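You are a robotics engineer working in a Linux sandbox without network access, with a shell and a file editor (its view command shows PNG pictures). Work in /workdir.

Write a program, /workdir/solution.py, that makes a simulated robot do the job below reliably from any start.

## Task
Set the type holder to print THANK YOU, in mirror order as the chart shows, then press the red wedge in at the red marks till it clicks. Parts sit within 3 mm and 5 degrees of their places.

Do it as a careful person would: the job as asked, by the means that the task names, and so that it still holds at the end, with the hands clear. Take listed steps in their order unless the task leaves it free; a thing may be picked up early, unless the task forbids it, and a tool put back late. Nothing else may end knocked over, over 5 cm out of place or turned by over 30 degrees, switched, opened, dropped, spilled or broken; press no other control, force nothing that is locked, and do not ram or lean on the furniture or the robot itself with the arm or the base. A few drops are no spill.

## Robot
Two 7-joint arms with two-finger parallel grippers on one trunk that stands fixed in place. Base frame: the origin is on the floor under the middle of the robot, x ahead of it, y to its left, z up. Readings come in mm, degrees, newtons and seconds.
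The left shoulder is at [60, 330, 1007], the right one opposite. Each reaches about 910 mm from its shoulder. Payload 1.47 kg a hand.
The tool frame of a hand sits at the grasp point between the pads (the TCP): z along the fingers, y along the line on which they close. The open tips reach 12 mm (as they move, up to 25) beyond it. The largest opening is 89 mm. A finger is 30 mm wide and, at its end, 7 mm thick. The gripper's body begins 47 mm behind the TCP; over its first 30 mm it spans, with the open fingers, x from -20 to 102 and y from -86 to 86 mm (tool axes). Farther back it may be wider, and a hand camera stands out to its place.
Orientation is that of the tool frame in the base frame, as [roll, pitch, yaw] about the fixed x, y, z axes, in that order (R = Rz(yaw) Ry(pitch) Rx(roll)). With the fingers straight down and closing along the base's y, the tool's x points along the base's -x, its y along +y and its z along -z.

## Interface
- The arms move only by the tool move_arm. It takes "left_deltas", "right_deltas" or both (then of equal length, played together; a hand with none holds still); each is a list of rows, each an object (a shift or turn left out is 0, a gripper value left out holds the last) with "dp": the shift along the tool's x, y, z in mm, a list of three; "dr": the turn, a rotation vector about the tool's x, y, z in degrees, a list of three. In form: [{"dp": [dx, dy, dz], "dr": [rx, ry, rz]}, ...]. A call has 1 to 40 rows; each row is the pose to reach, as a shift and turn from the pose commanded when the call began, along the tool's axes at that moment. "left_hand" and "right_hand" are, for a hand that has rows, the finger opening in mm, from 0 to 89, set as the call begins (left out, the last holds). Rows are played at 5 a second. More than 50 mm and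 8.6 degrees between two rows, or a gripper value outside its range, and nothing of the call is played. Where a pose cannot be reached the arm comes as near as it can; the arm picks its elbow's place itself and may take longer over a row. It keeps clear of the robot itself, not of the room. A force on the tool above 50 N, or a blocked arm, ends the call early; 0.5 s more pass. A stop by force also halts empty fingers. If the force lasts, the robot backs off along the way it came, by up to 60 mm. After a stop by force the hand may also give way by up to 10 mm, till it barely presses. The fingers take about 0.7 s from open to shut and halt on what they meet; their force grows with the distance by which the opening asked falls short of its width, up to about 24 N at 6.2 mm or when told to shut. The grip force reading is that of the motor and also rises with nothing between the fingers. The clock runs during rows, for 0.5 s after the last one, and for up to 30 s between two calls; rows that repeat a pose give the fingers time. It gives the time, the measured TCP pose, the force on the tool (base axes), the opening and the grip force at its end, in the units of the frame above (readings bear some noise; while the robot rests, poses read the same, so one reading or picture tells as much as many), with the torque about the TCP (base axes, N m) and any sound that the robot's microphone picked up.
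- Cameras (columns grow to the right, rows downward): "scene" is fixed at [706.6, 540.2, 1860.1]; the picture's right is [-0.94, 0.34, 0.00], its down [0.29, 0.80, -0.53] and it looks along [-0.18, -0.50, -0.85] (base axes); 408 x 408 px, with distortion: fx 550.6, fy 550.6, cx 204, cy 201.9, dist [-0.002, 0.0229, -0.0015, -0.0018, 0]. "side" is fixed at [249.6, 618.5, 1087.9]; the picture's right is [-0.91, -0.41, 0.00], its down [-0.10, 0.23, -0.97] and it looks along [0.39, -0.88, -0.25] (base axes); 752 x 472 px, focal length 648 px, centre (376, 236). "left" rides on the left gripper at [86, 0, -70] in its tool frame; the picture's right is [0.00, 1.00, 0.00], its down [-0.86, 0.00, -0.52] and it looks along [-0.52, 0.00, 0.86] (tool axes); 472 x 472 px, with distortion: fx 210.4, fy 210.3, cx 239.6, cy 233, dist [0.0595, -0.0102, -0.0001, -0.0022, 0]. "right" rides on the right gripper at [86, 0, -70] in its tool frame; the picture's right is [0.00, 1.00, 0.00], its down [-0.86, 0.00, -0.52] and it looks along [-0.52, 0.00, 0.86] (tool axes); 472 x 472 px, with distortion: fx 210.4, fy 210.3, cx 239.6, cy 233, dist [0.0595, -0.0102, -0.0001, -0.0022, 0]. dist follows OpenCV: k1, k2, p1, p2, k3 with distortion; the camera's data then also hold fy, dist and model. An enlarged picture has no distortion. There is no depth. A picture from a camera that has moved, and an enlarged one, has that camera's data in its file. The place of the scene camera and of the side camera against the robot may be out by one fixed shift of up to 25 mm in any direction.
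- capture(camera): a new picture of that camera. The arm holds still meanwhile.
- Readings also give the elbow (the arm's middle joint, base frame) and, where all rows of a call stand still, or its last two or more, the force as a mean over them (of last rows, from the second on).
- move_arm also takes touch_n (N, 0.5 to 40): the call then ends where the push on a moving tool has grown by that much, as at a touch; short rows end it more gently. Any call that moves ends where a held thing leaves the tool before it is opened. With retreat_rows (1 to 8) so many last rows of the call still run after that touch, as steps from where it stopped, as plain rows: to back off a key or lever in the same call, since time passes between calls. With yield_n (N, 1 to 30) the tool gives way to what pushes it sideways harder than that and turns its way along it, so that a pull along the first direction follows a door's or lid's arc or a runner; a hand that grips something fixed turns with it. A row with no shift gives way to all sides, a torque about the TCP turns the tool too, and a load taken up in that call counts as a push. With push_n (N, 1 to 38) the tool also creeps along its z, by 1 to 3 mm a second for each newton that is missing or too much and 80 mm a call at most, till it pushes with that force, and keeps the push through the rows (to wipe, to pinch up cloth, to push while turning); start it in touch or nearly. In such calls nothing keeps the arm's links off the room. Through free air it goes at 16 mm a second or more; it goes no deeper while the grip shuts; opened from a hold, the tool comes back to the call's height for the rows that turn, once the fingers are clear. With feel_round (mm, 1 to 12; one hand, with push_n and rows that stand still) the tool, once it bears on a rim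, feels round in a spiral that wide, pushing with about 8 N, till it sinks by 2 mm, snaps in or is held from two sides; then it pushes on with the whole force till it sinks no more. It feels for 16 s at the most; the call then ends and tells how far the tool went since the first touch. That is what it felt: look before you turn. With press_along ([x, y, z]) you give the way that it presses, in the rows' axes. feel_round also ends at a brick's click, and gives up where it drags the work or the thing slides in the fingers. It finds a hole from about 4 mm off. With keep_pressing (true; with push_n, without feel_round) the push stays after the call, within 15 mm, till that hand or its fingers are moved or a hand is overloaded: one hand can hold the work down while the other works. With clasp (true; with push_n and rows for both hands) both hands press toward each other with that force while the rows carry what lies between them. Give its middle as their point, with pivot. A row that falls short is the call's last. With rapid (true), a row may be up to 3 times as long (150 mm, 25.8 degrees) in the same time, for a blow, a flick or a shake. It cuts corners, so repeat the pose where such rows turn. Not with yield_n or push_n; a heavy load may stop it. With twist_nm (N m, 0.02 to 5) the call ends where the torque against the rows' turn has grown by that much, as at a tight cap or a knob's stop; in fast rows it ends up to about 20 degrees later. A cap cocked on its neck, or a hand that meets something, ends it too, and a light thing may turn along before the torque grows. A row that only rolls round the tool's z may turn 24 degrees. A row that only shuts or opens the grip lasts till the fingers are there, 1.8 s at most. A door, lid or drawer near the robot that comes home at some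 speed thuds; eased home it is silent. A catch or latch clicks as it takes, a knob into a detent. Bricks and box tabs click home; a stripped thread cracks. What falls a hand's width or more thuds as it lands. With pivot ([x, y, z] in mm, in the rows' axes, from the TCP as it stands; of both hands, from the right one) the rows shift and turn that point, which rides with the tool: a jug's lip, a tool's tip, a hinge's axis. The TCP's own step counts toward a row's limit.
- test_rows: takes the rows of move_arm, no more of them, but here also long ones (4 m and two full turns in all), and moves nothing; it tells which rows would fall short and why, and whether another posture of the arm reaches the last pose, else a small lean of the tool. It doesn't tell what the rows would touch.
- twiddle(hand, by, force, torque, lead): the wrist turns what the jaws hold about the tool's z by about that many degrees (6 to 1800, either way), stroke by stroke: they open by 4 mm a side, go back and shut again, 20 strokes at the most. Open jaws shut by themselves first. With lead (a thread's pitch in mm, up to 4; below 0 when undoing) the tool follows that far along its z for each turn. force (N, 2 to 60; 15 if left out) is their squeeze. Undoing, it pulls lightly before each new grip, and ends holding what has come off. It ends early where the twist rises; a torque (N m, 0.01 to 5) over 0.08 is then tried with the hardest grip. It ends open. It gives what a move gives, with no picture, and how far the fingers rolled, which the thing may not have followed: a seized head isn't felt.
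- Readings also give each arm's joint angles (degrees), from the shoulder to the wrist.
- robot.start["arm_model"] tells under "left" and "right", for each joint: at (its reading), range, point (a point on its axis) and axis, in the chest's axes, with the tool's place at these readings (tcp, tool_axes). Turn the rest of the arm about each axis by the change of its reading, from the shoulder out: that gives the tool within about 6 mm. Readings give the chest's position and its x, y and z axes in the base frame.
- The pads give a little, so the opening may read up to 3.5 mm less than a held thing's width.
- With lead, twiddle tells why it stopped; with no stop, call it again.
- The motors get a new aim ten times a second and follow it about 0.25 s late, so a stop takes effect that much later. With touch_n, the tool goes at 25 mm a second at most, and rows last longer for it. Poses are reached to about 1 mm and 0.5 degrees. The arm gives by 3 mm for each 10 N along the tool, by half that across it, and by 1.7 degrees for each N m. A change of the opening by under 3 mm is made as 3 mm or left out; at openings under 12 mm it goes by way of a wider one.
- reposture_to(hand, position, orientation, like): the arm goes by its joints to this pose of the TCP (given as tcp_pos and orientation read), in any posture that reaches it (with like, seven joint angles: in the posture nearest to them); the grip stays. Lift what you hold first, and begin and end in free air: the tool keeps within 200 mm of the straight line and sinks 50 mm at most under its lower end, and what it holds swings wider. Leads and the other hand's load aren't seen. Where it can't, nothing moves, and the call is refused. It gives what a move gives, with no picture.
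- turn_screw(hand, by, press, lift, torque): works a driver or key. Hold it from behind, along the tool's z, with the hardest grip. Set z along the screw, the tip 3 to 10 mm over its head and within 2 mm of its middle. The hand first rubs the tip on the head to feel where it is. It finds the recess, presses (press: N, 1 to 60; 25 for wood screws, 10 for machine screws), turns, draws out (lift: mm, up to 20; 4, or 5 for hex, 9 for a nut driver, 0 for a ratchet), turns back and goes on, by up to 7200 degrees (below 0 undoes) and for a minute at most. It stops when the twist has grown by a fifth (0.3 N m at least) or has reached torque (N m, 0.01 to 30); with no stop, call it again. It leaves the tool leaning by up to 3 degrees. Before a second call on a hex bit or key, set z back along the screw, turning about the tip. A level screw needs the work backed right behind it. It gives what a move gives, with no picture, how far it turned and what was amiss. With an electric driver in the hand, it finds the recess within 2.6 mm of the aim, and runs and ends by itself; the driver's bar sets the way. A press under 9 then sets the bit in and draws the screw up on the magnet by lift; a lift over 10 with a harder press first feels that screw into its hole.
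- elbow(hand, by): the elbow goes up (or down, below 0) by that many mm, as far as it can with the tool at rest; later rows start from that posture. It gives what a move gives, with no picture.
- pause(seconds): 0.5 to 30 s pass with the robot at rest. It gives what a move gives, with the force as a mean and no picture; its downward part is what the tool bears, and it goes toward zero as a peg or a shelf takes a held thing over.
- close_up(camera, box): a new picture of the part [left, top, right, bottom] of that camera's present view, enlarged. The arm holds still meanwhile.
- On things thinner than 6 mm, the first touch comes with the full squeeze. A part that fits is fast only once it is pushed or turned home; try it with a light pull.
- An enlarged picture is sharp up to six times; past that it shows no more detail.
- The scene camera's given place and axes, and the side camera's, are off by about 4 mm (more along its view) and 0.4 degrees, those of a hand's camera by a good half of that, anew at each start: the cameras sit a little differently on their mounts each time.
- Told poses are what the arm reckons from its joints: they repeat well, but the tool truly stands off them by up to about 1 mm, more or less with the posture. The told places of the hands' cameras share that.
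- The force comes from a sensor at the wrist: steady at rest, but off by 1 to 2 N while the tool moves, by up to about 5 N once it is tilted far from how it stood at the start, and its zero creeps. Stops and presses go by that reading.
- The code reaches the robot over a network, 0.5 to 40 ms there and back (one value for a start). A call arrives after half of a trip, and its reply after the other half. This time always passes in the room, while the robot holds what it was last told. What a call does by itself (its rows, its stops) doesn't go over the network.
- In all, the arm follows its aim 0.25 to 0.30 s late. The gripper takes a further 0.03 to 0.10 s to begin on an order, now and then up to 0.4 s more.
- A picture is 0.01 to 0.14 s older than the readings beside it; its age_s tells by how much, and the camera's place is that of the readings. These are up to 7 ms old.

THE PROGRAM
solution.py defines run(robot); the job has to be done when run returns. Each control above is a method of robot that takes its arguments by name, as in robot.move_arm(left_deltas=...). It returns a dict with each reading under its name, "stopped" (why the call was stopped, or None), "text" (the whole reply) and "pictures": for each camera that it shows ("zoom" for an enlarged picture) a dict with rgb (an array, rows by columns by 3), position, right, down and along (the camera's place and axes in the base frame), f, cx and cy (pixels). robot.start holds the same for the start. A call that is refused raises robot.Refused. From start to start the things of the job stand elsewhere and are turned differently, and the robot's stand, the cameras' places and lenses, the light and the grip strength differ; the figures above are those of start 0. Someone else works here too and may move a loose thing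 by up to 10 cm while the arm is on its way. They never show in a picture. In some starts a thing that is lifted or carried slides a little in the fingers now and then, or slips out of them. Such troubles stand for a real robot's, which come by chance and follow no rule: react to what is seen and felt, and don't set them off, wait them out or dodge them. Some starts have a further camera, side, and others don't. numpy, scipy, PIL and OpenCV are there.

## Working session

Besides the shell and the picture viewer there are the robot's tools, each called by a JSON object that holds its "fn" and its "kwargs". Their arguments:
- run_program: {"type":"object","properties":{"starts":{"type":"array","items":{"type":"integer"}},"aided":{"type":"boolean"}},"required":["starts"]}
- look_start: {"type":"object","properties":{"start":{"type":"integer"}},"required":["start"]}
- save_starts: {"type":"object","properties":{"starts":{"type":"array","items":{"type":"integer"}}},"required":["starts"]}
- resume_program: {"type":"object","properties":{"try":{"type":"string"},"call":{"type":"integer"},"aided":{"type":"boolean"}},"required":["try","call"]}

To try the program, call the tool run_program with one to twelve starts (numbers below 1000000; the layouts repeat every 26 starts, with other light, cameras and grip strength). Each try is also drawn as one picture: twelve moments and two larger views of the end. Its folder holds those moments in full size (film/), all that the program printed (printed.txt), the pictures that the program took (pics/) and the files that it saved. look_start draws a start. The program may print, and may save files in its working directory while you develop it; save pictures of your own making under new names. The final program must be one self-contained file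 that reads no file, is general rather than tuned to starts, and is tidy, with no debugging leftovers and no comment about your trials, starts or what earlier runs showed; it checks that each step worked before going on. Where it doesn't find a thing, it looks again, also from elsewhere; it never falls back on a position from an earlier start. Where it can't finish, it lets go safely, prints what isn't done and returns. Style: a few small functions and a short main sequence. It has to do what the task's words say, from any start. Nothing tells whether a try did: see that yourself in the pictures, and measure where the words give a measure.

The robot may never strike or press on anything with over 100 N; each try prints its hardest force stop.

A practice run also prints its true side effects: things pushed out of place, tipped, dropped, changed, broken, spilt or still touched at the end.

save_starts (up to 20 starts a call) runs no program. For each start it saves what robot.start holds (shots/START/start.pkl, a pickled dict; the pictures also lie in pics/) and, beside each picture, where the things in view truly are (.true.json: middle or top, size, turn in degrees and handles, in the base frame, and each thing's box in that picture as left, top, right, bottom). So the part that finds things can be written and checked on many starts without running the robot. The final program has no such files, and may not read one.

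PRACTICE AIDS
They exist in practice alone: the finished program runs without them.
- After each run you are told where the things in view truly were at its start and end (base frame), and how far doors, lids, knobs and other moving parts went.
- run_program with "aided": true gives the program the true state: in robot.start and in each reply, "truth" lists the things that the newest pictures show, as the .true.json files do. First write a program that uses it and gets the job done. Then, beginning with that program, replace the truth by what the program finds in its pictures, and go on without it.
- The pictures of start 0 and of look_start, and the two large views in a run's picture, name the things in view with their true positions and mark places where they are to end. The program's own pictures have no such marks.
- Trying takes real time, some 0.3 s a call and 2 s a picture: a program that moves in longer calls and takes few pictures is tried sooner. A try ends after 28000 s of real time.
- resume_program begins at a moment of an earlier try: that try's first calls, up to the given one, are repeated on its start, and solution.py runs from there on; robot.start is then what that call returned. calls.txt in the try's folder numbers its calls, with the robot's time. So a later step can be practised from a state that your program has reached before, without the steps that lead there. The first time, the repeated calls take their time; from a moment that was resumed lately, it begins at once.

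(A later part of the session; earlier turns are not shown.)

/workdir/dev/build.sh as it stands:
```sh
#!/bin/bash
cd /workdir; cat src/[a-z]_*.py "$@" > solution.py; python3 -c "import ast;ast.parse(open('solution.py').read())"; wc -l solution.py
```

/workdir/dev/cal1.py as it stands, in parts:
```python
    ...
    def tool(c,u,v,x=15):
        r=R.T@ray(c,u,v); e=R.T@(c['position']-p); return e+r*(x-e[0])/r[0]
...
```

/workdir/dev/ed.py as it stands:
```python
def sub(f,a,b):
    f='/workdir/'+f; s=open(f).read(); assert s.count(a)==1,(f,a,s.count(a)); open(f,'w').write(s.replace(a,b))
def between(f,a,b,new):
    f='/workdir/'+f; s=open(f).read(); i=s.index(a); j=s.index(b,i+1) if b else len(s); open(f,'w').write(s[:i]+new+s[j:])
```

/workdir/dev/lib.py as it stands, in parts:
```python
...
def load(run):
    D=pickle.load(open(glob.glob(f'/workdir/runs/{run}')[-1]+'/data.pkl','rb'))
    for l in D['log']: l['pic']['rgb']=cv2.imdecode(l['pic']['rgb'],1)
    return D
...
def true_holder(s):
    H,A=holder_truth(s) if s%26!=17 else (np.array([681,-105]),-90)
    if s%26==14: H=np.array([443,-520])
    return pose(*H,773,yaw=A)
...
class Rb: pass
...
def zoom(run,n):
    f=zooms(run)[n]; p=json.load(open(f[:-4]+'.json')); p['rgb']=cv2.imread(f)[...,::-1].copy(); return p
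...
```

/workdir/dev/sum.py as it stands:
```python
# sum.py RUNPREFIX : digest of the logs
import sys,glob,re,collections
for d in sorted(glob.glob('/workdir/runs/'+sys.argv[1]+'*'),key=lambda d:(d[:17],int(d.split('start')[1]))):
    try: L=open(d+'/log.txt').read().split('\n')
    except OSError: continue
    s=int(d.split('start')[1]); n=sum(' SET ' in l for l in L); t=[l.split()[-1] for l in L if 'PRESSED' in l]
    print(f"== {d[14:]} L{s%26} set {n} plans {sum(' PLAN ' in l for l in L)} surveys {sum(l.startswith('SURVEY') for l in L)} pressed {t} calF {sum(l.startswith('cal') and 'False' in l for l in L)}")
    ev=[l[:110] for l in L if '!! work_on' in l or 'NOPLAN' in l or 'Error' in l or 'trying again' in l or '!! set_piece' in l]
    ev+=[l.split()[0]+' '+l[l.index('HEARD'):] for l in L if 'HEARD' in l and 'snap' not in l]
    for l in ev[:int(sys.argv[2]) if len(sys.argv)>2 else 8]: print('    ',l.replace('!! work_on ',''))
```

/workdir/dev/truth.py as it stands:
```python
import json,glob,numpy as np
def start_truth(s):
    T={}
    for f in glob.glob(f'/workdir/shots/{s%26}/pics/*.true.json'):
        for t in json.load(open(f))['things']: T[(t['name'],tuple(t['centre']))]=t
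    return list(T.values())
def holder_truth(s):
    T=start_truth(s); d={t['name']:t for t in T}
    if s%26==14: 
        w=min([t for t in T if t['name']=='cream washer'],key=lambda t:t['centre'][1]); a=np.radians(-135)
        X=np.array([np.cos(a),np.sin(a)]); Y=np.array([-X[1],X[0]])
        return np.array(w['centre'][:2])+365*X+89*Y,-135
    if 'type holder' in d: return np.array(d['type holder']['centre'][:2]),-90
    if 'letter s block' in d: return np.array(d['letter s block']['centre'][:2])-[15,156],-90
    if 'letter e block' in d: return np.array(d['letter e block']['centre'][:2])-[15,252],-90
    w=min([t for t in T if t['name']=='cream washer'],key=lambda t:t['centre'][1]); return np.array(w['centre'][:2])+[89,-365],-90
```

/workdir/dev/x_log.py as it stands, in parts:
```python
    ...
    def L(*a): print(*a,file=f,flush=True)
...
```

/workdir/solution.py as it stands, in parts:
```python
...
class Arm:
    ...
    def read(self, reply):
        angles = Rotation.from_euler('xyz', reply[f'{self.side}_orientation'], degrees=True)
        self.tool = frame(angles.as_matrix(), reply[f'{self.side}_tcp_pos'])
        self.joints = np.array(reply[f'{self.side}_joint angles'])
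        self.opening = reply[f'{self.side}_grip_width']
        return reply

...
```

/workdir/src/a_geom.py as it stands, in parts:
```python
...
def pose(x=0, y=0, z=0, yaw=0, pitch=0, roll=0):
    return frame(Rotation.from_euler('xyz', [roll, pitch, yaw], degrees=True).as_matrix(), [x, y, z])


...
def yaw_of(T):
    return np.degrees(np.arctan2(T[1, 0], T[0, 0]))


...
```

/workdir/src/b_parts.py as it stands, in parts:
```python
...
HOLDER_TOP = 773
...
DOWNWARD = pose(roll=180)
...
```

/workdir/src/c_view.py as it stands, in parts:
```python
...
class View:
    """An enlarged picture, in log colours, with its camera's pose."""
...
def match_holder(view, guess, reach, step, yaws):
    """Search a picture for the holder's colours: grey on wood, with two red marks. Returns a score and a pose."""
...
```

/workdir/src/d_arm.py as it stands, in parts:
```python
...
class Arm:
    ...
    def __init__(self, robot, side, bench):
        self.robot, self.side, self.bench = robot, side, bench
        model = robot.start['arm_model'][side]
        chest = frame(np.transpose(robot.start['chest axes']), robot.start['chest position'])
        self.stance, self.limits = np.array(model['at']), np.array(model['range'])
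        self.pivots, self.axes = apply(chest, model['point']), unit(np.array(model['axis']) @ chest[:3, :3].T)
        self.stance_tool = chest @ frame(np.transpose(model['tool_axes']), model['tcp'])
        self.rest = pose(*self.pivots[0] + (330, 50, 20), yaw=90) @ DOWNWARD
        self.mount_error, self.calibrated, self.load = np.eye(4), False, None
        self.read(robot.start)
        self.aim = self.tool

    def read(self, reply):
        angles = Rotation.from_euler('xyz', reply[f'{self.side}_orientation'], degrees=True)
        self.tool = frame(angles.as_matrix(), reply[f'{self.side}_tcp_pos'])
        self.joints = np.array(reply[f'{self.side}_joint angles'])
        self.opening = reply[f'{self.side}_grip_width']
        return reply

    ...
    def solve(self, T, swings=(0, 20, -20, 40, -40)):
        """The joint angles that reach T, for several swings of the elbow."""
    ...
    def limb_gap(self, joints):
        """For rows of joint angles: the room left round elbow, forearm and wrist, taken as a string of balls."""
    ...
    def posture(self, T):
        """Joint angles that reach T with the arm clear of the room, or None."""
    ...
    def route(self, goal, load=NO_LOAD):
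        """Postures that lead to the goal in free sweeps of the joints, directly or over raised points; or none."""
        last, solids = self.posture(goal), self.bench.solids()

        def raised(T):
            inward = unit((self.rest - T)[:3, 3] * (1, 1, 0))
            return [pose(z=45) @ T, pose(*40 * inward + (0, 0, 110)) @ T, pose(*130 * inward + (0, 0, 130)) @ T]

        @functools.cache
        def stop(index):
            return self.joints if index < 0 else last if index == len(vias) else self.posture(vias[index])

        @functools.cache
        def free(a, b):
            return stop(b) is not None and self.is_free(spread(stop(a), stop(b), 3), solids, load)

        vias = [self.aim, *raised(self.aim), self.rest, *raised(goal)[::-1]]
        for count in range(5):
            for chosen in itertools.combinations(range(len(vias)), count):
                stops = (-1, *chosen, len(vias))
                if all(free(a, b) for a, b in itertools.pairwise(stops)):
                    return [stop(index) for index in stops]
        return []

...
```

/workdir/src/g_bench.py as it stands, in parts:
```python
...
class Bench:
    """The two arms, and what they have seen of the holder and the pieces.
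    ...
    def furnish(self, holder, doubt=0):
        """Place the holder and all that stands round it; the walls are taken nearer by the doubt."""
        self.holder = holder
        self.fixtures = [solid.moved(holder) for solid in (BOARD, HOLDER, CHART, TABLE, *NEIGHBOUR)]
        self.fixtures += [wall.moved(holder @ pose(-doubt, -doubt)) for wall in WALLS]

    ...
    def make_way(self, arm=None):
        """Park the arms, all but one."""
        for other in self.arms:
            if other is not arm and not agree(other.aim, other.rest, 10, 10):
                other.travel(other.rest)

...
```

{"fn": "run_program", "kwargs": {"starts": [27,28,55,31,32,33,34,35]}}

```text
start 27: the program crashed; ended at 6 s after 2 calls; force stops 0; side effects: none; picture: runs/021_start27/film.png
truly, at the start (base frame, mm): flower block middle [723.0, -408.0, 762.0], turned -177.0 degrees; letter u block middle [568.0, -42.0, 753.0], turned 12.0 degrees; letter o block middle [798.0, -428.0, 762.0], turned 168.0 degrees; letter y block middle [571.0, 55.0, 753.0], turned -87.0 degrees; heart block middle [730.0, -265.0, 762.0], turned -43.0 degrees; letter k block middle [728.0, -60.0, 762.0], turned 106.0 degrees; letter n block middle [630.0, -109.0, 762.0], turned 92.0 degrees; letter a block middle [629.0, -73.0, 762.0], turned 26.0 degrees; letter h block middle [593.0, -492.0, 753.0], turned -105.0 degrees; letter t block middle [583.0, -160.0, 753.0], turned 7.0 degrees; flower block middle [753.0, -361.0, 762.0], turned -141.0 degrees; red wedge middle [546.0, -300.0, 746.0], turned 146.0 degrees; cream washer middle [592.0, 210.0, 758.0], turned -90.0 degrees; letter s block middle [696.0, 1.0, 762.0], turned -90.0 degrees; letter e block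 middle [696.0, 97.0, 762.0], turned -90.0 degrees; cream washer middle [592.0, 270.0, 758.0], turned -90.0 degrees
truly, at the end (base frame, mm): flower block middle [723.0, -408.0, 762.0], turned -177.0 degrees; letter u block middle [568.0, -42.0, 753.0], turned 12.0 degrees; letter o block middle [798.0, -428.0, 762.0], turned 168.0 degrees; letter y block middle [571.0, 55.0, 753.0], turned -87.0 degrees; heart block middle [730.0, -265.0, 762.0], turned -43.0 degrees; letter k block middle [728.0, -60.0, 762.0], turned 106.0 degrees; letter n block middle [630.0, -109.0, 762.0], turned 92.0 degrees; letter a block middle [629.0, -73.0, 762.0], turned 26.0 degrees; letter h block middle [593.0, -492.0, 753.0], turned -105.0 degrees; letter t block middle [583.0, -160.0, 753.0], turned 7.0 degrees; flower block middle [753.0, -361.0, 762.0], turned -141.0 degrees; red wedge middle [546.0, -300.0, 746.0], turned 146.0 degrees; cream washer middle [592.0, 210.0, 758.0], turned -90.0 degrees; type holder middle [681.0, -155.0, 761.0], turned -90.0 degrees; letter s block middle [696.0, 1.0, 762.0], turned -90.0 degrees; letter e block middle [696.0, 97.0, 762.0], turned -90.0 degrees
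Traceback (most recent call last):
  File "solution.py", line 1198, in run
    try: _run(robot)
         ~~~~^^^^^^^
  File "solution.py", line 1121, in run
    persist(bench.find_holder, (90, 135, 45, 0, 180), (180, 135, 90, 0), (0, 45, 90, 180))
    ~~~~~~~^^^^^^^^^^^^^^^^^^^^^^^^^^^^^^^^^^^^^^^^^^^^^^^^^^^^^^^^^^^^^^^^^^^^^^^^^^^^^^^
  File "solution.py", line 1107, in persist
    return step(variant)
  File "solution.py", line 1157, in w
    try: r=g(*a,**k)
           ~^^^^^^^^
  File "solution.py", line 704, in find_holder
    self.make_way()
    ~~~~~~~~~~~~~^^
  File "solution.py", line 667, in make_way
    other.travel(other.rest)
    ~~~~~~~~~~~~^^^^^^^^^^^^
  File "solution.py", line 1160, in w
    after(r,*a,**k); return r
    ~~~~~^^^^^^^^^^
  File "solution.py", line 1167, in <lambda>
    patch(Arm,'travel',lambda r,a,goal,*x:L(S['n'],'  tr',a.side[0],hf(a.tool),a.joints.round().astype(int),snd(S['r'])))
                                          ~^^^^^^^^^^^^^^^^^^^^^^^^^^^^^^^^^^^^^^^^^^^^^^^^^^^^^^^^^^^^^^^^^^^^^^^^^^^^^
  File "solution.py", line 1140, in L
    def L(*a): print(*a,file=f,flush=True)
               ~~~~~^^^^^^^^^^^^^^^^^^^^^^
TypeError: run.<locals>.<lambda>() got an unexpected keyword argument 'file'

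During handling of the above exception, another exception occurred:

Traceback (most recent call last):
  File "solution.py", line 1199, in run
    except Exception: L(traceback.format_exc()); __import__('builtins').print(traceback.format_exc()[-300:])
                      ~^^^^^^^^^^^^^^^^^^^^^^^^
  File "solution.py", line 1140, in L
    def L(*a): print(*a,file=f,flush=True)
               ~~~~~^^^^^^^^^^^^^^^^^^^^^^
TypeError: run.<locals>.<lambda>() got an unexpected keyword argument 'file'

start 28: the program crashed; ended at 7 s after 2 calls; force stops 0; side effects: none; picture: runs/021_start28/film.png
truly, at the start (base frame, mm): flower block middle [574.0, -166.0, 762.0], turned 102.0 degrees; letter u block middle [683.0, 124.0, 762.0], turned -161.0 degrees; letter o block middle [674.0, -276.0, 762.0], turned 59.0 degrees; letter y block middle [661.0, 87.0, 762.0], turned 92.0 degrees; heart block middle [614.0, -270.0, 762.0], turned -167.0 degrees; letter k block middle [526.0, 12.0, 751.0], turned -81.0 degrees; letter n block middle [766.0, -426.0, 753.0], turned -10.0 degrees; letter a block middle [525.0, 100.0, 753.0], turned 100.0 degrees; letter h block middle [528.0, -177.0, 753.0], turned 8.0 degrees; letter t block middle [521.0, -72.0, 753.0], turned -111.0 degrees; flower block middle [739.0, -308.0, 762.0], turned -8.0 degrees; red wedge middle [681.0, -161.0, 755.0], turned -19.0 degrees; type holder middle [631.0, -105.0, 761.0], turned -90.0 degrees; type board middle [676.0, -105.0, 747.0], turned -90.0 degrees; cream washer middle [542.0, 260.0, 758.0], turned -90.0 degrees; type chart middle [751.0, -105.0, 790.0], turned -90.0 degrees
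truly, at the end (base frame, mm): flower block middle [574.0, -166.0, 762.0], turned 102.0 degrees; letter u block middle [683.0, 124.0, 762.0], turned -161.0 degrees; letter o block middle [674.0, -276.0, 762.0], turned 59.0 degrees; letter y block middle [661.0, 87.0, 762.0], turned 92.0 degrees; heart block middle [614.0, -270.0, 762.0], turned -167.0 degrees; letter k block middle [526.0, 12.0, 751.0], turned -81.0 degrees; letter n block middle [766.0, -426.0, 753.0], turned -10.0 degrees; letter a block middle [525.0, 100.0, 753.0], turned 100.0 degrees; letter h block middle [528.0, -177.0, 753.0], turned 8.0 degrees; letter t block middle [521.0, -72.0, 753.0], turned -111.0 degrees; flower block middle [739.0, -308.0, 762.0], turned -8.0 degrees; red wedge middle [681.0, -161.0, 755.0], turned -19.0 degrees; cream washer middle [542.0, 260.0, 758.0], turned -90.0 degrees; type holder middle [631.0, -105.0, 761.0], turned -90.0 degrees; letter s block middle [646.0, 51.0, 762.0], turned -90.0 degrees; letter e block middle [646.0, 147.0, 762.0], turned -90.0 degrees
Traceback (most recent call last):
  File "solution.py", line 1198, in run
    try: _run(robot)
         ~~~~^^^^^^^
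  File "solution.py", line 1121, in run
    persist(bench.find_holder, (90, 135, 45, 0, 180), (180, 135, 90, 0), (0, 45, 90, 180))
    ~~~~~~~^^^^^^^^^^^^^^^^^^^^^^^^^^^^^^^^^^^^^^^^^^^^^^^^^^^^^^^^^^^^^^^^^^^^^^^^^^^^^^^
  File "solution.py", line 1107, in persist
    return step(variant)
  File "solution.py", line 1157, in w
    try: r=g(*a,**k)
           ~^^^^^^^^
  File "solution.py", line 704, in find_holder
    self.make_way()
    ~~~~~~~~~~~~~^^
  File "solution.py", line 667, in make_way
    other.travel(other.rest)
    ~~~~~~~~~~~~^^^^^^^^^^^^
  File "solution.py", line 1160, in w
    after(r,*a,**k); return r
    ~~~~~^^^^^^^^^^
  File "solution.py", line 1167, in <lambda>
    patch(Arm,'travel',lambda r,a,goal,*x:L(S['n'],'  tr',a.side[0],hf(a.tool),a.joints.round().astype(int),snd(S['r'])))
                                          ~^^^^^^^^^^^^^^^^^^^^^^^^^^^^^^^^^^^^^^^^^^^^^^^^^^^^^^^^^^^^^^^^^^^^^^^^^^^^^
  File "solution.py", line 1140, in L
    def L(*a): print(*a,file=f,flush=True)
               ~~~~~^^^^^^^^^^^^^^^^^^^^^^
TypeError: run.<locals>.<lambda>() got an unexpected keyword argument 'file'

During handling of the above exception, another exception occurred:

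Traceback (most recent call last):
  File "solution.py", line 1199, in run
    except Exception: L(traceback.format_exc()); __import__('builtins').print(traceback.format_exc()[-300:])
                      ~^^^^^^^^^^^^^^^^^^^^^^^^
  File "solution.py", line 1140, in L
    def L(*a): print(*a,file=f,flush=True)
               ~~~~~^^^^^^^^^^^^^^^^^^^^^^
TypeError: run.<locals>.<lambda>() got an unexpected keyword argument 'file'

start 55: the program crashed; ended at 6 s after 2 calls; force stops 0; side effects: none; picture: runs/021_start55/film.png
truly, at the start (base frame, mm): flower block middle [641.0, -487.0, 753.0], turned -166.0 degrees; letter u block middle [525.0, 109.0, 753.0], turned -138.0 degrees; letter o block middle [576.0, -104.0, 762.0], turned -35.0 degrees; letter y block middle [777.0, 3.0, 762.0], turned -105.0 degrees; heart block middle [533.0, -307.0, 748.0], turned -70.0 degrees; letter k block middle [537.0, -161.0, 753.0], turned -98.0 degrees; letter n block middle [526.0, -425.0, 753.0], turned 103.0 degrees; letter a block middle [687.0, 81.0, 762.0], turned -112.0 degrees; letter h block middle [770.0, -365.0, 762.0], turned -105.0 degrees; letter t block middle [559.0, 20.0, 762.0], turned -159.0 degrees; flower block middle [699.0, -424.0, 762.0], turned 12.0 degrees; red wedge middle [580.0, -249.0, 755.0], turned -176.0 degrees; letter s block middle [646.0, 1.0, 762.0], turned -90.0 degrees; letter e block middle [646.0, 97.0, 762.0], turned -90.0 degrees; type holder middle [631.0, -155.0, 761.0], turned -90.0 degrees; cream washer middle [542.0, 210.0, 758.0], turned -90.0 degrees
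truly, at the end (base frame, mm): flower block middle [641.0, -487.0, 753.0], turned -166.0 degrees; letter u block middle [525.0, 109.0, 753.0], turned -138.0 degrees; letter o block middle [576.0, -104.0, 762.0], turned -35.0 degrees; letter y block middle [777.0, 3.0, 762.0], turned -105.0 degrees; heart block middle [533.0, -307.0, 748.0], turned -70.0 degrees; letter k block middle [537.0, -161.0, 753.0], turned -98.0 degrees; letter n block middle [526.0, -425.0, 753.0], turned 103.0 degrees; letter a block middle [687.0, 81.0, 762.0], turned -112.0 degrees; letter h block middle [770.0, -365.0, 762.0], turned -105.0 degrees; letter t block middle [559.0, 20.0, 762.0], turned -159.0 degrees; flower block middle [699.0, -424.0, 762.0], turned 12.0 degrees; red wedge middle [580.0, -249.0, 755.0], turned -176.0 degrees; letter s block middle [646.0, 1.0, 762.0], turned -90.0 degrees; letter e block middle [646.0, 97.0, 762.0], turned -90.0 degrees; type holder middle [631.0, -155.0, 761.0], turned -90.0 degrees; cream washer middle [542.0, 210.0, 758.0], turned -90.0 degrees
Traceback (most recent call last):
  File "solution.py", line 1198, in run
    try: _run(robot)
         ~~~~^^^^^^^
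  File "solution.py", line 1121, in run
    persist(bench.find_holder, (90, 135, 45, 0, 180), (180, 135, 90, 0), (0, 45, 90, 180))
    ~~~~~~~^^^^^^^^^^^^^^^^^^^^^^^^^^^^^^^^^^^^^^^^^^^^^^^^^^^^^^^^^^^^^^^^^^^^^^^^^^^^^^^
  File "solution.py", line 1107, in persist
    return step(variant)
  File "solution.py", line 1157, in w
    try: r=g(*a,**k)
           ~^^^^^^^^
  File "solution.py", line 704, in find_holder
    self.make_way()
    ~~~~~~~~~~~~~^^
  File "solution.py", line 667, in make_way
    other.travel(other.rest)
    ~~~~~~~~~~~~^^^^^^^^^^^^
  File "solution.py", line 1160, in w
    after(r,*a,**k); return r
    ~~~~~^^^^^^^^^^
  File "solution.py", line 1167, in <lambda>
    patch(Arm,'travel',lambda r,a,goal,*x:L(S['n'],'  tr',a.side[0],hf(a.tool),a.joints.round().astype(int),snd(S['r'])))
                                          ~^^^^^^^^^^^^^^^^^^^^^^^^^^^^^^^^^^^^^^^^^^^^^^^^^^^^^^^^^^^^^^^^^^^^^^^^^^^^^
  File "solution.py", line 1140, in L
    def L(*a): print(*a,file=f,flush=True)
               ~~~~~^^^^^^^^^^^^^^^^^^^^^^
TypeError: run.<locals>.<lambda>() got an unexpected keyword argument 'file'

During handling of the above exception, another exception occurred:

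Traceback (most recent call last):
  File "solution.py", line 1199, in run
    except Exception: L(traceback.format_exc()); __import__('builtins').print(traceback.format_exc()[-300:])
                      ~^^^^^^^^^^^^^^^^^^^^^^^^
  File "solution.py", line 1140, in L
    def L(*a): print(*a,file=f,flush=True)
               ~~~~~^^^^^^^^^^^^^^^^^^^^^^
TypeError: run.<locals>.<lambda>() got an unexpected keyword argument 'file'

start 31: the program crashed; ended at 6 s after 2 calls; force stops 0; side effects: none; picture: runs/021_start31/film.png
truly, at the start (base frame, mm): flower block middle [522.0, -97.0, 748.0], turned 152.0 degrees; letter u block middle [573.0, -5.0, 762.0], turned 178.0 degrees; letter o block middle [674.0, -279.0, 762.0], turned -179.0 degrees; letter y block middle [504.0, 27.0, 753.0], turned 44.0 degrees; heart block middle [530.0, -321.0, 753.0], turned -105.0 degrees; letter k block middle [786.0, -36.0, 762.0], turned 68.0 degrees; letter n block middle [612.0, -541.0, 753.0], turned -73.0 degrees; letter a block middle [520.0, -194.0, 753.0], turned -95.0 degrees; letter h block middle [680.0, -546.0, 753.0], turned -17.0 degrees; letter t block middle [515.0, -263.0, 753.0], turned 145.0 degrees; flower block middle [576.0, -286.0, 762.0], turned -19.0 degrees; red wedge middle [522.0, -467.0, 746.0], turned 36.0 degrees; cream washer middle [542.0, 160.0, 758.0], turned -90.0 degrees; cream washer middle [542.0, 220.0, 758.0], turned -90.0 degrees; type holder middle [631.0, -205.0, 761.0], turned -90.0 degrees; letter e block middle [646.0, 47.0, 762.0], turned -90.0 degrees
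truly, at the end (base frame, mm): flower block middle [522.0, -97.0, 748.0], turned 152.0 degrees; letter u block middle [573.0, -5.0, 762.0], turned 178.0 degrees; letter o block middle [674.0, -279.0, 762.0], turned -179.0 degrees; letter y block middle [504.0, 27.0, 753.0], turned 44.0 degrees; heart block middle [530.0, -321.0, 753.0], turned -105.0 degrees; letter k block middle [786.0, -36.0, 762.0], turned 68.0 degrees; letter n block middle [612.0, -541.0, 753.0], turned -73.0 degrees; letter a block middle [520.0, -194.0, 753.0], turned -95.0 degrees; letter h block middle [680.0, -546.0, 753.0], turned -17.0 degrees; letter t block middle [515.0, -263.0, 753.0], turned 145.0 degrees; flower block middle [576.0, -286.0, 762.0], turned -19.0 degrees; red wedge middle [522.0, -467.0, 746.0], turned 36.0 degrees; type holder middle [631.0, -205.0, 761.0], turned -90.0 degrees; cream washer middle [542.0, 160.0, 758.0], turned -90.0 degrees; cream washer middle [542.0, 220.0, 758.0], turned -90.0 degrees; letter e block middle [646.0, 47.0, 762.0], turned -90.0 degrees
Traceback (most recent call last):
  File "solution.py", line 1198, in run
    try: _run(robot)
         ~~~~^^^^^^^
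  File "solution.py", line 1121, in run
    persist(bench.find_holder, (90, 135, 45, 0, 180), (180, 135, 90, 0), (0, 45, 90, 180))
    ~~~~~~~^^^^^^^^^^^^^^^^^^^^^^^^^^^^^^^^^^^^^^^^^^^^^^^^^^^^^^^^^^^^^^^^^^^^^^^^^^^^^^^
  File "solution.py", line 1107, in persist
    return step(variant)
  File "solution.py", line 1157, in w
    try: r=g(*a,**k)
           ~^^^^^^^^
  File "solution.py", line 704, in find_holder
    self.make_way()
    ~~~~~~~~~~~~~^^
  File "solution.py", line 667, in make_way
    other.travel(other.rest)
    ~~~~~~~~~~~~^^^^^^^^^^^^
  File "solution.py", line 1160, in w
    after(r,*a,**k); return r
    ~~~~~^^^^^^^^^^
  File "solution.py", line 1167, in <lambda>
    patch(Arm,'travel',lambda r,a,goal,*x:L(S['n'],'  tr',a.side[0],hf(a.tool),a.joints.round().astype(int),snd(S['r'])))
                                          ~^^^^^^^^^^^^^^^^^^^^^^^^^^^^^^^^^^^^^^^^^^^^^^^^^^^^^^^^^^^^^^^^^^^^^^^^^^^^^
  File "solution.py", line 1140, in L
    def L(*a): print(*a,file=f,flush=True)
               ~~~~~^^^^^^^^^^^^^^^^^^^^^^
TypeError: run.<locals>.<lambda>() got an unexpected keyword argument 'file'

During handling of the above exception, another exception occurred:

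Traceback (most recent call last):
  File "solution.py", line 1199, in run
    except Exception: L(traceback.format_exc()); __import__('builtins').print(traceback.format_exc()[-300:])
                      ~^^^^^^^^^^^^^^^^^^^^^^^^
  File "solution.py", line 1140, in L
    def L(*a): print(*a,file=f,flush=True)
               ~~~~~^^^^^^^^^^^^^^^^^^^^^^
TypeError: run.<locals>.<lambda>() got an unexpected keyword argument 'file'

start 32: the program crashed; ended at 7 s after 2 calls; force stops 0; side effects: none; picture: runs/021_start32/film.png
truly, at the start (base frame, mm): flower block middle [788.0, -282.0, 762.0], turned -116.0 degrees; letter u block middle [582.0, -100.0, 753.0], turned -119.0 degrees; letter o block middle [563.0, -164.0, 753.0], turned -120.0 degrees; letter y block middle [572.0, 151.0, 753.0], turned 42.0 degrees; heart block middle [707.0, -314.0, 762.0], turned -169.0 degrees; letter k block middle [762.0, 198.0, 748.0], turned -14.0 degrees; letter n block middle [582.0, -303.0, 748.0], turned -61.0 degrees; letter a block middle [837.0, 120.0, 762.0], turned -176.0 degrees; letter h block middle [600.0, -416.0, 753.0], turned -60.0 degrees; letter t block middle [575.0, -1.0, 753.0], turned -54.0 degrees; flower block middle [675.0, -433.0, 753.0], turned 43.0 degrees; red wedge middle [571.0, -208.0, 746.0], turned -31.0 degrees; cream washer middle [592.0, 260.0, 758.0], turned -90.0 degrees; type holder middle [681.0, -105.0, 761.0], turned -90.0 degrees; cream washer middle [592.0, 320.0, 758.0], turned -90.0 degrees; letter e block middle [696.0, 147.0, 762.0], turned -90.0 degrees
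truly, at the end (base frame, mm): flower block middle [788.0, -282.0, 762.0], turned -116.0 degrees; letter u block middle [582.0, -100.0, 753.0], turned -119.0 degrees; letter o block middle [563.0, -164.0, 753.0], turned -120.0 degrees; letter y block middle [572.0, 151.0, 753.0], turned 42.0 degrees; heart block middle [707.0, -314.0, 762.0], turned -169.0 degrees; letter k block middle [762.0, 198.0, 748.0], turned -14.0 degrees; letter n block middle [582.0, -303.0, 748.0], turned -61.0 degrees; letter a block middle [837.0, 120.0, 762.0], turned -176.0 degrees; letter h block middle [600.0, -416.0, 753.0], turned -60.0 degrees; letter t block middle [575.0, -1.0, 753.0], turned -54.0 degrees; flower block middle [675.0, -433.0, 753.0], turned 43.0 degrees; red wedge middle [571.0, -208.0, 746.0], turned -31.0 degrees; cream washer middle [592.0, 260.0, 758.0], turned -90.0 degrees; type holder middle [681.0, -105.0, 761.0], turned -90.0 degrees; cream washer middle [592.0, 320.0, 758.0], turned -90.0 degrees; letter e block middle [696.0, 147.0, 762.0], turned -90.0 degrees
Traceback (most recent call last):
  File "solution.py", line 1198, in run
    try: _run(robot)
         ~~~~^^^^^^^
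  File "solution.py", line 1121, in run
    persist(bench.find_holder, (90, 135, 45, 0, 180), (180, 135, 90, 0), (0, 45, 90, 180))
    ~~~~~~~^^^^^^^^^^^^^^^^^^^^^^^^^^^^^^^^^^^^^^^^^^^^^^^^^^^^^^^^^^^^^^^^^^^^^^^^^^^^^^^
  File "solution.py", line 1107, in persist
    return step(variant)
  File "solution.py", line 1157, in w
    try: r=g(*a,**k)
           ~^^^^^^^^
  File "solution.py", line 704, in find_holder
    self.make_way()
    ~~~~~~~~~~~~~^^
  File "solution.py", line 667, in make_way
    other.travel(other.rest)
    ~~~~~~~~~~~~^^^^^^^^^^^^
  File "solution.py", line 1160, in w
    after(r,*a,**k); return r
    ~~~~~^^^^^^^^^^
  File "solution.py", line 1167, in <lambda>
    patch(Arm,'travel',lambda r,a,goal,*x:L(S['n'],'  tr',a.side[0],hf(a.tool),a.joints.round().astype(int),snd(S['r'])))
                                          ~^^^^^^^^^^^^^^^^^^^^^^^^^^^^^^^^^^^^^^^^^^^^^^^^^^^^^^^^^^^^^^^^^^^^^^^^^^^^^
  File "solution.py", line 1140, in L
    def L(*a): print(*a,file=f,flush=True)
               ~~~~~^^^^^^^^^^^^^^^^^^^^^^
TypeError: run.<locals>.<lambda>() got an unexpected keyword argument 'file'

During handling of the above exception, another exception occurred:

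Traceback (most recent call last):
  File "solution.py", line 1199, in run
    except Exception: L(traceback.format_exc()); __import__('builtins').print(traceback.format_exc()[-300:])
                      ~^^^^^^^^^^^^^^^^^^^^^^^^
  File "solution.py", line 1140, in L
    def L(*a): print(*a,file=f,flush=True)
               ~~~~~^^^^^^^^^^^^^^^^^^^^^^
TypeError: run.<locals>.<lambda>() got an unexpected keyword argument 'file'

start 33: the program crashed; ended at 6 s after 2 calls; force stops 0; side effects: none; picture: runs/021_start33/film.png
truly, at the start (base frame, mm): flower block middle [585.0, -433.0, 762.0], turned 162.0 degrees; letter u block middle [526.0, -180.0, 751.0], turned -120.0 degrees; letter o block middle [841.0, -365.0, 753.0], turned 91.0 degrees; letter y block middle [765.0, 65.0, 762.0], turned -34.0 degrees; heart block middle [523.0, -126.0, 753.0], turned 164.0 degrees; letter k block middle [607.0, 68.0, 762.0], turned 89.0 degrees; letter n block middle [761.0, -321.0, 762.0], turned -93.0 degrees; letter a block middle [515.0, 86.0, 753.0], turned 14.0 degrees; letter h block middle [526.0, -435.0, 753.0], turned 121.0 degrees; letter t block middle [540.0, 44.0, 753.0], turned -84.0 degrees; flower block middle [720.0, -394.0, 762.0], turned -16.0 degrees; red wedge middle [731.0, -355.0, 755.0], turned 135.0 degrees; cream washer middle [542.0, 210.0, 758.0], turned -90.0 degrees; type holder middle [631.0, -155.0, 761.0], turned -90.0 degrees; cream washer middle [542.0, 270.0, 758.0], turned -90.0 degrees; letter e block middle [646.0, 97.0, 762.0], turned -90.0 degrees
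truly, at the end (base frame, mm): flower block middle [585.0, -433.0, 762.0], turned 162.0 degrees; letter u block middle [526.0, -180.0, 751.0], turned -120.0 degrees; letter o block middle [841.0, -365.0, 753.0], turned 91.0 degrees; letter y block middle [765.0, 65.0, 762.0], turned -34.0 degrees; heart block middle [523.0, -126.0, 753.0], turned 164.0 degrees; letter k block middle [607.0, 68.0, 762.0], turned 89.0 degrees; letter n block middle [761.0, -321.0, 762.0], turned -93.0 degrees; letter a block middle [515.0, 86.0, 753.0], turned 14.0 degrees; letter h block middle [526.0, -435.0, 753.0], turned 121.0 degrees; letter t block middle [540.0, 44.0, 753.0], turned -84.0 degrees; flower block middle [720.0, -394.0, 762.0], turned -16.0 degrees; red wedge middle [731.0, -355.0, 755.0], turned 135.0 degrees; cream washer middle [542.0, 210.0, 758.0], turned -90.0 degrees; type holder middle [631.0, -155.0, 761.0], turned -90.0 degrees; cream washer middle [542.0, 270.0, 758.0], turned -90.0 degrees; letter e block middle [646.0, 97.0, 762.0], turned -90.0 degrees
Traceback (most recent call last):
  File "solution.py", line 1198, in run
    try: _run(robot)
         ~~~~^^^^^^^
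  File "solution.py", line 1121, in run
    persist(bench.find_holder, (90, 135, 45, 0, 180), (180, 135, 90, 0), (0, 45, 90, 180))
    ~~~~~~~^^^^^^^^^^^^^^^^^^^^^^^^^^^^^^^^^^^^^^^^^^^^^^^^^^^^^^^^^^^^^^^^^^^^^^^^^^^^^^^
  File "solution.py", line 1107, in persist
    return step(variant)
  File "solution.py", line 1157, in w
    try: r=g(*a,**k)
           ~^^^^^^^^
  File "solution.py", line 704, in find_holder
    self.make_way()
    ~~~~~~~~~~~~~^^
  File "solution.py", line 667, in make_way
    other.travel(other.rest)
    ~~~~~~~~~~~~^^^^^^^^^^^^
  File "solution.py", line 1160, in w
    after(r,*a,**k); return r
    ~~~~~^^^^^^^^^^
  File "solution.py", line 1167, in <lambda>
    patch(Arm,'travel',lambda r,a,goal,*x:L(S['n'],'  tr',a.side[0],hf(a.tool),a.joints.round().astype(int),snd(S['r'])))
                                          ~^^^^^^^^^^^^^^^^^^^^^^^^^^^^^^^^^^^^^^^^^^^^^^^^^^^^^^^^^^^^^^^^^^^^^^^^^^^^^
  File "solution.py", line 1140, in L
    def L(*a): print(*a,file=f,flush=True)
               ~~~~~^^^^^^^^^^^^^^^^^^^^^^
TypeError: run.<locals>.<lambda>() got an unexpected keyword argument 'file'

During handling of the above exception, another exception occurred:

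Traceback (most recent call last):
  File "solution.py", line 1199, in run
    except Exception: L(traceback.format_exc()); __import__('builtins').print(traceback.format_exc()[-300:])
                      ~^^^^^^^^^^^^^^^^^^^^^^^^
  File "solution.py", line 1140, in L
    def L(*a): print(*a,file=f,flush=True)
               ~~~~~^^^^^^^^^^^^^^^^^^^^^^
TypeError: run.<locals>.<lambda>() got an unexpected keyword argument 'file'

start 34: the program crashed; ended at 3 s after 2 calls; force stops 0; side effects: none; picture: runs/021_start34/film.png
truly, at the start (base frame, mm): flower block middle [761.0, -433.0, 753.0], turned -105.0 degrees; letter u block middle [527.0, 20.0, 748.0], turned -75.0 degrees; letter o block middle [606.0, -347.0, 762.0], turned -23.0 degrees; letter y block middle [529.0, 181.0, 753.0], turned 89.0 degrees; heart block middle [516.0, -362.0, 753.0], turned 132.0 degrees; letter k block middle [523.0, 98.0, 753.0], turned 29.0 degrees; letter n block middle [559.0, -62.0, 762.0], turned 114.0 degrees; letter a block middle [740.0, 85.0, 762.0], turned 39.0 degrees; letter h block middle [569.0, -227.0, 762.0], turned -141.0 degrees; letter t block middle [587.0, 78.0, 762.0], turned -113.0 degrees; flower block middle [714.0, -337.0, 762.0], turned 72.0 degrees; red wedge middle [521.0, -238.0, 746.0], turned 157.0 degrees; cream washer middle [542.0, 260.0, 758.0], turned -90.0 degrees; letter e block middle [646.0, 147.0, 762.0], turned -90.0 degrees; cream washer middle [542.0, 320.0, 758.0], turned -90.0 degrees; letter s block middle [646.0, 51.0, 762.0], turned -90.0 degrees
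truly, at the end (base frame, mm): flower block middle [761.0, -433.0, 753.0], turned -105.0 degrees; letter u block middle [527.0, 20.0, 748.0], turned -75.0 degrees; letter o block middle [606.0, -347.0, 762.0], turned -23.0 degrees; letter y block middle [529.0, 181.0, 753.0], turned 89.0 degrees; heart block middle [516.0, -362.0, 753.0], turned 132.0 degrees; letter k block middle [523.0, 98.0, 753.0], turned 29.0 degrees; letter n block middle [559.0, -62.0, 762.0], turned 114.0 degrees; letter a block middle [740.0, 85.0, 762.0], turned 39.0 degrees; letter h block middle [569.0, -227.0, 762.0], turned -141.0 degrees; letter t block middle [587.0, 78.0, 762.0], turned -113.0 degrees; flower block middle [714.0, -337.0, 762.0], turned 72.0 degrees; red wedge middle [521.0, -238.0, 746.0], turned 157.0 degrees; cream washer middle [542.0, 260.0, 758.0], turned -90.0 degrees; letter e block middle [646.0, 147.0, 762.0], turned -90.0 degrees; cream washer middle [542.0, 320.0, 758.0], turned -90.0 degrees; letter s block middle [646.0, 51.0, 762.0], turned -90.0 degrees
Traceback (most recent call last):
  File "solution.py", line 1198, in run
    try: _run(robot)
         ~~~~^^^^^^^
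  File "solution.py", line 1121, in run
    persist(bench.find_holder, (90, 135, 45, 0, 180), (180, 135, 90, 0), (0, 45, 90, 180))
    ~~~~~~~^^^^^^^^^^^^^^^^^^^^^^^^^^^^^^^^^^^^^^^^^^^^^^^^^^^^^^^^^^^^^^^^^^^^^^^^^^^^^^^
  File "solution.py", line 1107, in persist
    return step(variant)
  File "solution.py", line 1157, in w
    try: r=g(*a,**k)
           ~^^^^^^^^
  File "solution.py", line 704, in find_holder
    self.make_way()
    ~~~~~~~~~~~~~^^
  File "solution.py", line 667, in make_way
    other.travel(other.rest)
    ~~~~~~~~~~~~^^^^^^^^^^^^
  File "solution.py", line 1160, in w
    after(r,*a,**k); return r
    ~~~~~^^^^^^^^^^
  File "solution.py", line 1167, in <lambda>
    patch(Arm,'travel',lambda r,a,goal,*x:L(S['n'],'  tr',a.side[0],hf(a.tool),a.joints.round().astype(int),snd(S['r'])))
                                          ~^^^^^^^^^^^^^^^^^^^^^^^^^^^^^^^^^^^^^^^^^^^^^^^^^^^^^^^^^^^^^^^^^^^^^^^^^^^^^
  File "solution.py", line 1140, in L
    def L(*a): print(*a,file=f,flush=True)
               ~~~~~^^^^^^^^^^^^^^^^^^^^^^
TypeError: run.<locals>.<lambda>() got an unexpected keyword argument 'file'

During handling of the above exception, another exception occurred:

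Traceback (most recent call last):
  File "solution.py", line 1199, in run
    except Exception: L(traceback.format_exc()); __import__('builtins').print(traceback.format_exc()[-300:])
                      ~^^^^^^^^^^^^^^^^^^^^^^^^
  File "solution.py", line 1140, in L
    def L(*a): print(*a,file=f,flush=True)
               ~~~~~^^^^^^^^^^^^^^^^^^^^^^
TypeError: run.<locals>.<lambda>() got an unexpected keyword argument 'file'

start 35: the program crashed; ended at 0 s after 1 calls; force stops 0; side effects: none; picture: runs/021_start35/film.png
truly, at the start (base frame, mm): flower block middle [505.0, -141.0, 753.0], turned 152.0 degrees; letter u block middle [610.0, -279.0, 762.0], turned -85.0 degrees; letter o block middle [746.0, -316.0, 762.0], turned -6.0 degrees; letter y block middle [527.0, 139.0, 753.0], turned 65.0 degrees; heart block middle [561.0, -330.0, 762.0], turned 131.0 degrees; letter k block middle [523.0, -50.0, 753.0], turned 116.0 degrees; letter n block middle [683.0, -124.0, 762.0], turned -80.0 degrees; letter a block middle [564.0, -98.0, 762.0], turned -4.0 degrees; letter h block middle [579.0, -219.0, 762.0], turned 47.0 degrees; letter t block middle [529.0, -196.0, 748.0], turned -143.0 degrees; flower block middle [703.0, -319.0, 762.0], turned 159.0 degrees; red wedge middle [529.0, -229.0, 746.0], turned -133.0 degrees; type holder middle [631.0, -105.0, 761.0], turned -90.0 degrees; type board middle [676.0, -105.0, 747.0], turned -90.0 degrees; type chart middle [751.0, -105.0, 790.0], turned -90.0 degrees; cream washer middle [542.0, 260.0, 758.0], turned -90.0 degrees
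truly, at the end (base frame, mm): flower block middle [505.0, -141.0, 753.0], turned 152.0 degrees; letter u block middle [610.0, -279.0, 762.0], turned -85.0 degrees; letter o block middle [746.0, -316.0, 762.0], turned -6.0 degrees; letter y block middle [527.0, 139.0, 753.0], turned 65.0 degrees; heart block middle [561.0, -330.0, 762.0], turned 131.0 degrees; letter k block middle [523.0, -50.0, 753.0], turned 116.0 degrees; letter n block middle [683.0, -124.0, 762.0], turned -80.0 degrees; letter a block middle [564.0, -98.0, 762.0], turned -4.0 degrees; letter h block middle [579.0, -219.0, 762.0], turned 47.0 degrees; letter t block middle [529.0, -196.0, 748.0], turned -143.0 degrees; flower block middle [703.0, -319.0, 762.0], turned 159.0 degrees; red wedge middle [529.0, -229.0, 746.0], turned -133.0 degrees; type holder middle [631.0, -105.0, 761.0], turned -90.0 degrees; type board middle [676.0, -105.0, 747.0], turned -90.0 degrees; type chart middle [751.0, -105.0, 790.0], turned -90.0 degrees; cream washer middle [542.0, 260.0, 758.0], turned -90.0 degrees
Traceback (most recent call last):
  File "solution.py", line 1157, in w
    try: r=g(*a,**k)
           ~^^^^^^^^
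  File "solution.py", line 422, in travel
    raise Trouble('there is no free way to a pose')
<run_path>.Trouble: there is no free way to a pose

During handling of the above exception, another exception occurred:

Traceback (most recent call last):
  File "solution.py", line 1198, in run
    try: _run(robot)
         ~~~~^^^^^^^
  File "solution.py", line 1121, in run
    persist(bench.find_holder, (90, 135, 45, 0, 180), (180, 135, 90, 0), (0, 45, 90, 180))
    ~~~~~~~^^^^^^^^^^^^^^^^^^^^^^^^^^^^^^^^^^^^^^^^^^^^^^^^^^^^^^^^^^^^^^^^^^^^^^^^^^^^^^^
  File "solution.py", line 1107, in persist
    return step(variant)
  File "solution.py", line 1157, in w
    try: r=g(*a,**k)
           ~^^^^^^^^
  File "solution.py", line 704, in find_holder
    self.make_way()
    ~~~~~~~~~~~~~^^
  File "solution.py", line 667, in make_way
    other.travel(other.rest)
    ~~~~~~~~~~~~^^^^^^^^^^^^
  File "solution.py", line 1159, in w
    L(S['n'],'!!',name,e); dump(name,a); raise
    ~^^^^^^^^^^^^^^^^^^^^
  File "solution.py", line 1140, in L
    def L(*a): print(*a,file=f,flush=True)
               ~~~~~^^^^^^^^^^^^^^^^^^^^^^
TypeError: run.<locals>.<lambda>() got an unexpected keyword argument 'file'

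During handling of the above exception, another exception occurred:

Traceback (most recent call last):
  File "solution.py", line 1199, in run
    except Exception: L(traceback.format_exc()); __import__('builtins').print(traceback.format_exc()[-300:])
                      ~^^^^^^^^^^^^^^^^^^^^^^^^
  File "solution.py", line 1140, in L
    def L(*a): print(*a,file=f,flush=True)
               ~~~~~^^^^^^^^^^^^^^^^^^^^^^
TypeError: run.<locals>.<lambda>() got an unexpected keyword argument 'file'
```

```bash
cd /workdir; python3 dev/sum.py 021
```

```text
== 021_start27 L1 set 0 plans 0 surveys 0 pressed [] calF 0
== 021_start28 L2 set 0 plans 0 surveys 0 pressed [] calF 0
== 021_start31 L5 set 0 plans 0 surveys 0 pressed [] calF 0
== 021_start32 L6 set 0 plans 0 surveys 0 pressed [] calF 0
== 021_start33 L7 set 0 plans 0 surveys 0 pressed [] calF 0
== 021_start34 L8 set 0 plans 0 surveys 0 pressed [] calF 0
== 021_start35 L9 set 0 plans 0 surveys 0 pressed [] calF 0
== 021_start55 L3 set 0 plans 0 surveys 0 pressed [] calF 0
```

```bash
cd /workdir; export OMP_NUM_THREADS=1; python3 - <<'E'
exec(open('dev/ed.py').read())
sub('dev/x_log.py',"def L(*a): print(*a,file=f,flush=True)","def L(*a): __import__('builtins').print(*a,file=f,flush=True)")
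E
cat > dev/t22.py <<'E'
exec(open('/workdir/dev/lib.py').read())
p=zoom('021_start35',1); sc,H=match_holder(View(p),pose(600,-200,HOLDER_TOP),500,4,range(0,360,5)); print(sc,H[:3,3],yaw_of(H))
r=Rb(); r.start=pickle.load(open('/workdir/shots/9/start.pkl','rb')); b=Bench(r); b.furnish(H,25)
for a in b.arms:
    print(a.side,a.tool[:3,3],a.joints,a.limb_gap(a.joints[None]),a.posture(a.rest),len(a.route(a.rest)))
for s in range(26):
    r.start=pickle.load(open(f'/workdir/shots/{s}/start.pkl','rb')); b=Bench(r); b.furnish(true_holder(s),25)
    print(s,[(len(a.route(a.rest)),round(a.limb_gap(a.joints[None])[0])) for a in b.arms],end=' ')
cv2.imwrite('/workdir/v/a.png',p['rgb'][...,::-1])
E
python3 dev/t22.py
```

```text
0.8660222887992859 [ 628. -120.  773.] -90.00000000000001
right [ 386.9 -253.9 1083.4] [  20.7  -27.8   -5.7  123.9   -2.7   83.8 -164.1] [-31.11] [-16.3  -30.51  20.   133.48  10.32  75.71 -91.46] 2
left [ 490.1   88.6 1057. ] [  14.5    2.7   15.3   99.2   -0.8   78.2 -150. ] [188.28] [ -8.59 -28.37   0.   133.74   0.    74.63  81.41] 2
0 [(2, -46), (2, 232)] 1 [(2, 69), (2, 341)] 2 [(2, -39), (2, 198)] 3 [(2, -8), (2, 224)] 4 [(2, 125), (2, 233)] 5 [(2, 32), (2, 218)] 6 [(2, -33), (2, 214)] 7 [(2, 64), (2, 227)] 8 [(2, -40), (2, 298)] 9 [(2, -46), (2, 191)] 10 [(2, -46), (2, 253)] 11 [(2, 103), (2, 219)] 12 [(2, 113), (2, 176)] 13 [(2, -2), (2, 295)] 14 [(2, 9), (2, 353)] 15 [(2, 159), (2, 218)] 16 [(2, -40), (2, 299)] 17 [(2, -7), (2, 341)] 18 [(3, -42), (2, 346)] 19 [(2, -33), (2, 292)] 20 [(2, -6), (2, 274)] 21 [(2, 62), (2, 344)] 22 [(2, -26), (2, 219)] 23 [(2, 66), (2, 345)] 24 [(2, 112), (2, 297)] 25 [(2, 41), (2, 343)] 
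```

{"fn": "save_starts", "kwargs": {"starts": [35]}}

```text
shots/35: start.pkl, pics/000_scene.true.json, pics/000_right.true.json, pics/000_left.true.json, pics/000_side.true.json
```

```bash
cd /workdir; export OMP_NUM_THREADS=1; cat > dev/t22.py <<'E'
exec(open('/workdir/dev/lib.py').read())
H=pose(628,-120,773,yaw=-90)
r=Rb(); r.start=pickle.load(open('/workdir/shots/35/start.pkl','rb')); b=Bench(r); b.furnish(H,25)
for a in b.arms:
    print(a.side,a.tool[:3,3],a.joints,a.limb_gap(a.joints[None]),a.posture(a.rest),len(a.route(a.rest)), r.start[a.side+'_elbow'])
    print(a.solve(a.rest), a.limb_gap(a.solve(a.rest)))
    if a.posture(a.rest) is not None: print(a.limb_gap(np.linspace(a.joints,a.posture(a.rest),12)))
E
python3 dev/t22.py
```

```text
right [ 498.7 -250.3 1010.6] [  58.1   -8.6  -45.   116.2   -6.5   70.  -164.4] [-20.23] [-16.31 -30.51  20.   133.5   10.33  75.7  -91.48] 0 [88.2, -356.0, 1302.0]
[[   8.61  -28.37    0.    133.73    0.     74.64  -81.39]
 [ -16.31  -30.51   20.    133.5    10.33   75.7   -91.48]
 [  33.53  -30.51  -20.    133.51  -10.32   75.7   -71.3 ]
 [ -44.37  -39.78   40.    132.42   24.61   80.98 -105.64]
 [  61.57  -39.76  -40.    132.43  -24.6    80.96  -57.14]] [ -10.06   51.3   -66.64  103.82 -135.65]
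[-20.23 -26.15 -30.03 -31.6  -30.66 -27.06 -20.7  -11.53   0.4   14.99  32.04  51.3 ]
left [ 382.9   83.3 1065.3] [  43.   -14.2   -4.9  115.5   -1.2   78.6 -141.5] [295.14] [ -8.61 -28.38   0.   133.73  -0.    74.64  81.39] 2 [47.9, 348.1, 1303.9]
[[ -8.61 -28.38   0.   133.73  -0.    74.64  81.39]
 [-33.53 -30.52  20.   133.5   10.32  75.7   71.3 ]
 [ 16.31 -30.52 -20.   133.5  -10.33  75.7   91.48]
 [-61.56 -39.77  40.   132.43  24.6   80.96  57.15]
 [ 44.36 -39.78 -40.   132.42 -24.61  80.98 105.64]] [288.   288.   288.   288.   288.05]
[295.14 283.46 274.15 267.17 262.48 260.04 259.77 261.6  265.44 271.19 278.75 288.  ]
```

```bash
cd /workdir; export OMP_NUM_THREADS=1; python3 - <<'E'
exec(open('dev/ed.py').read())
sub('src/d_arm.py',"""        vias = [self.aim, *raised(self.aim), self.rest, *raised(goal)[::-1]]
""","""        vias = [self.aim, *raised(self.aim), self.ahead, self.rest, *raised(goal)[::-1]]
""")
sub('src/d_arm.py',"""        self.mount_error,""" + """ self.calibrated, self.load = np.eye(4), False, None""","""        self.ahead = pose(540, 0.2 * self.pivots[0, 1], self.rest[2, 3], yaw=90) @ DOWNWARD
        self.mount_error, self.calibrated, self.load = np.eye(4), False, None""")
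sub('src/g_bench.py',"""        for other in self.arms:
            if other is not arm""","""        for other in reversed(self.arms):
            if other is not arm""")
E
cat > dev/t22.py <<'E'
exec(open('/workdir/dev/lib.py').read())
J=[]
for d in glob.glob('/workdir/shots/*/start.pkl'):
    s=pickle.load(open(d,'rb')); J.append([*s['right_tcp_pos'],*s['right_joint angles']])
J=np.array(J); print(J.min(0),J.max(0))
rng=np.random.default_rng(0); r=Rb(); r.start=pickle.load(open('/workdir/shots/35/start.pkl','rb')); res=[]
for k in range(80):
    b=Bench(r); b.furnish(pose(628,-105+rng.uniform(-20,20),773,yaw=-90),25); a=b.arms[0]
    T=pose(*rng.uniform(J.min(0)[:3],J.max(0)[:3]),yaw=180)@DOWNWARD
    j=a.solve(T,(rng.uniform(-70,40),))
    if not len(j): continue
    a.joints,a.aim=j[0],T; R=a.route(a.rest); res.append(len(R))
    if not R: print(T[:3,3],j[0],a.limb_gap(j))
print(np.bincount(res))
E
python3 dev/t22.py
```

```text
[ 152.1 -609.   990.9  -86.   -64.9  -65.1  114.5  -21.4   70.  -164.4] [ 498.7 -188.5 1092.7   77.1   -8.6   61.2  134.5   48.7   97.5  159.6]
[ 235.07 -240.44  996.86] [  88.79  -78.74  -33.03  152.07  -33.16  102.28 -106.35] [-237.15]
[ 1  0 47  2]
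```

```bash
cd /workdir; export OMP_NUM_THREADS=1; cat > dev/smoke.py <<'E'
# runs solution.py against a stub that follows orders and always shows one picture
import pickle,runpy,os,json,cv2,numpy as np
os.makedirs('/tmp/smoke',exist_ok=True); os.chdir('/tmp/smoke')
class R:
    class Refused(Exception): pass
    def __init__(s): s.start=pickle.load(open('/workdir/shots/35/start.pkl','rb')); s.r=dict(s.start,stopped=None); s.n=0
    def close_up(s,camera,box):
        f='/workdir/runs/021_start35/pics/001_zoom'; p=json.load(open(f+'.json')); p['rgb']=cv2.imread(f+'.png')[...,::-1].copy(); s.n+=1
        if s.n>6: raise KeyboardInterrupt
        return dict(s.r,pictures={'zoom':p})
    def reposture_to(s,hand,position,orientation,like):
        s.r=dict(s.r,**{hand+'_tcp_pos':position,hand+'_orientation':orientation,hand+'_joint angles':like}); return s.r
    def move_arm(s,**k): return s.r
    pause=move_arm
try: runpy.run_path('/workdir/solution.py')['run'](R())
except KeyboardInterrupt: print('smoke ok')
E
bash dev/build.sh dev/x_log.py; python3 dev/smoke.py; tail -3 /tmp/smoke/log.txt
```

```text
1201 solution.py
smoke ok
21   tr r [ 160. -238.  254.] y180.0 t0.0d [-16 -31  20 133  10  76 -91] 
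23   tr l [  0. -70. 220.] y90.0 t0.0d [42 48  0 43  0 89 42] 
24   gl l [  0. -70. 220.] y90.0 t0.0d e [0. 0. 0.] F [0. 0. 0.] w 88.7   
```

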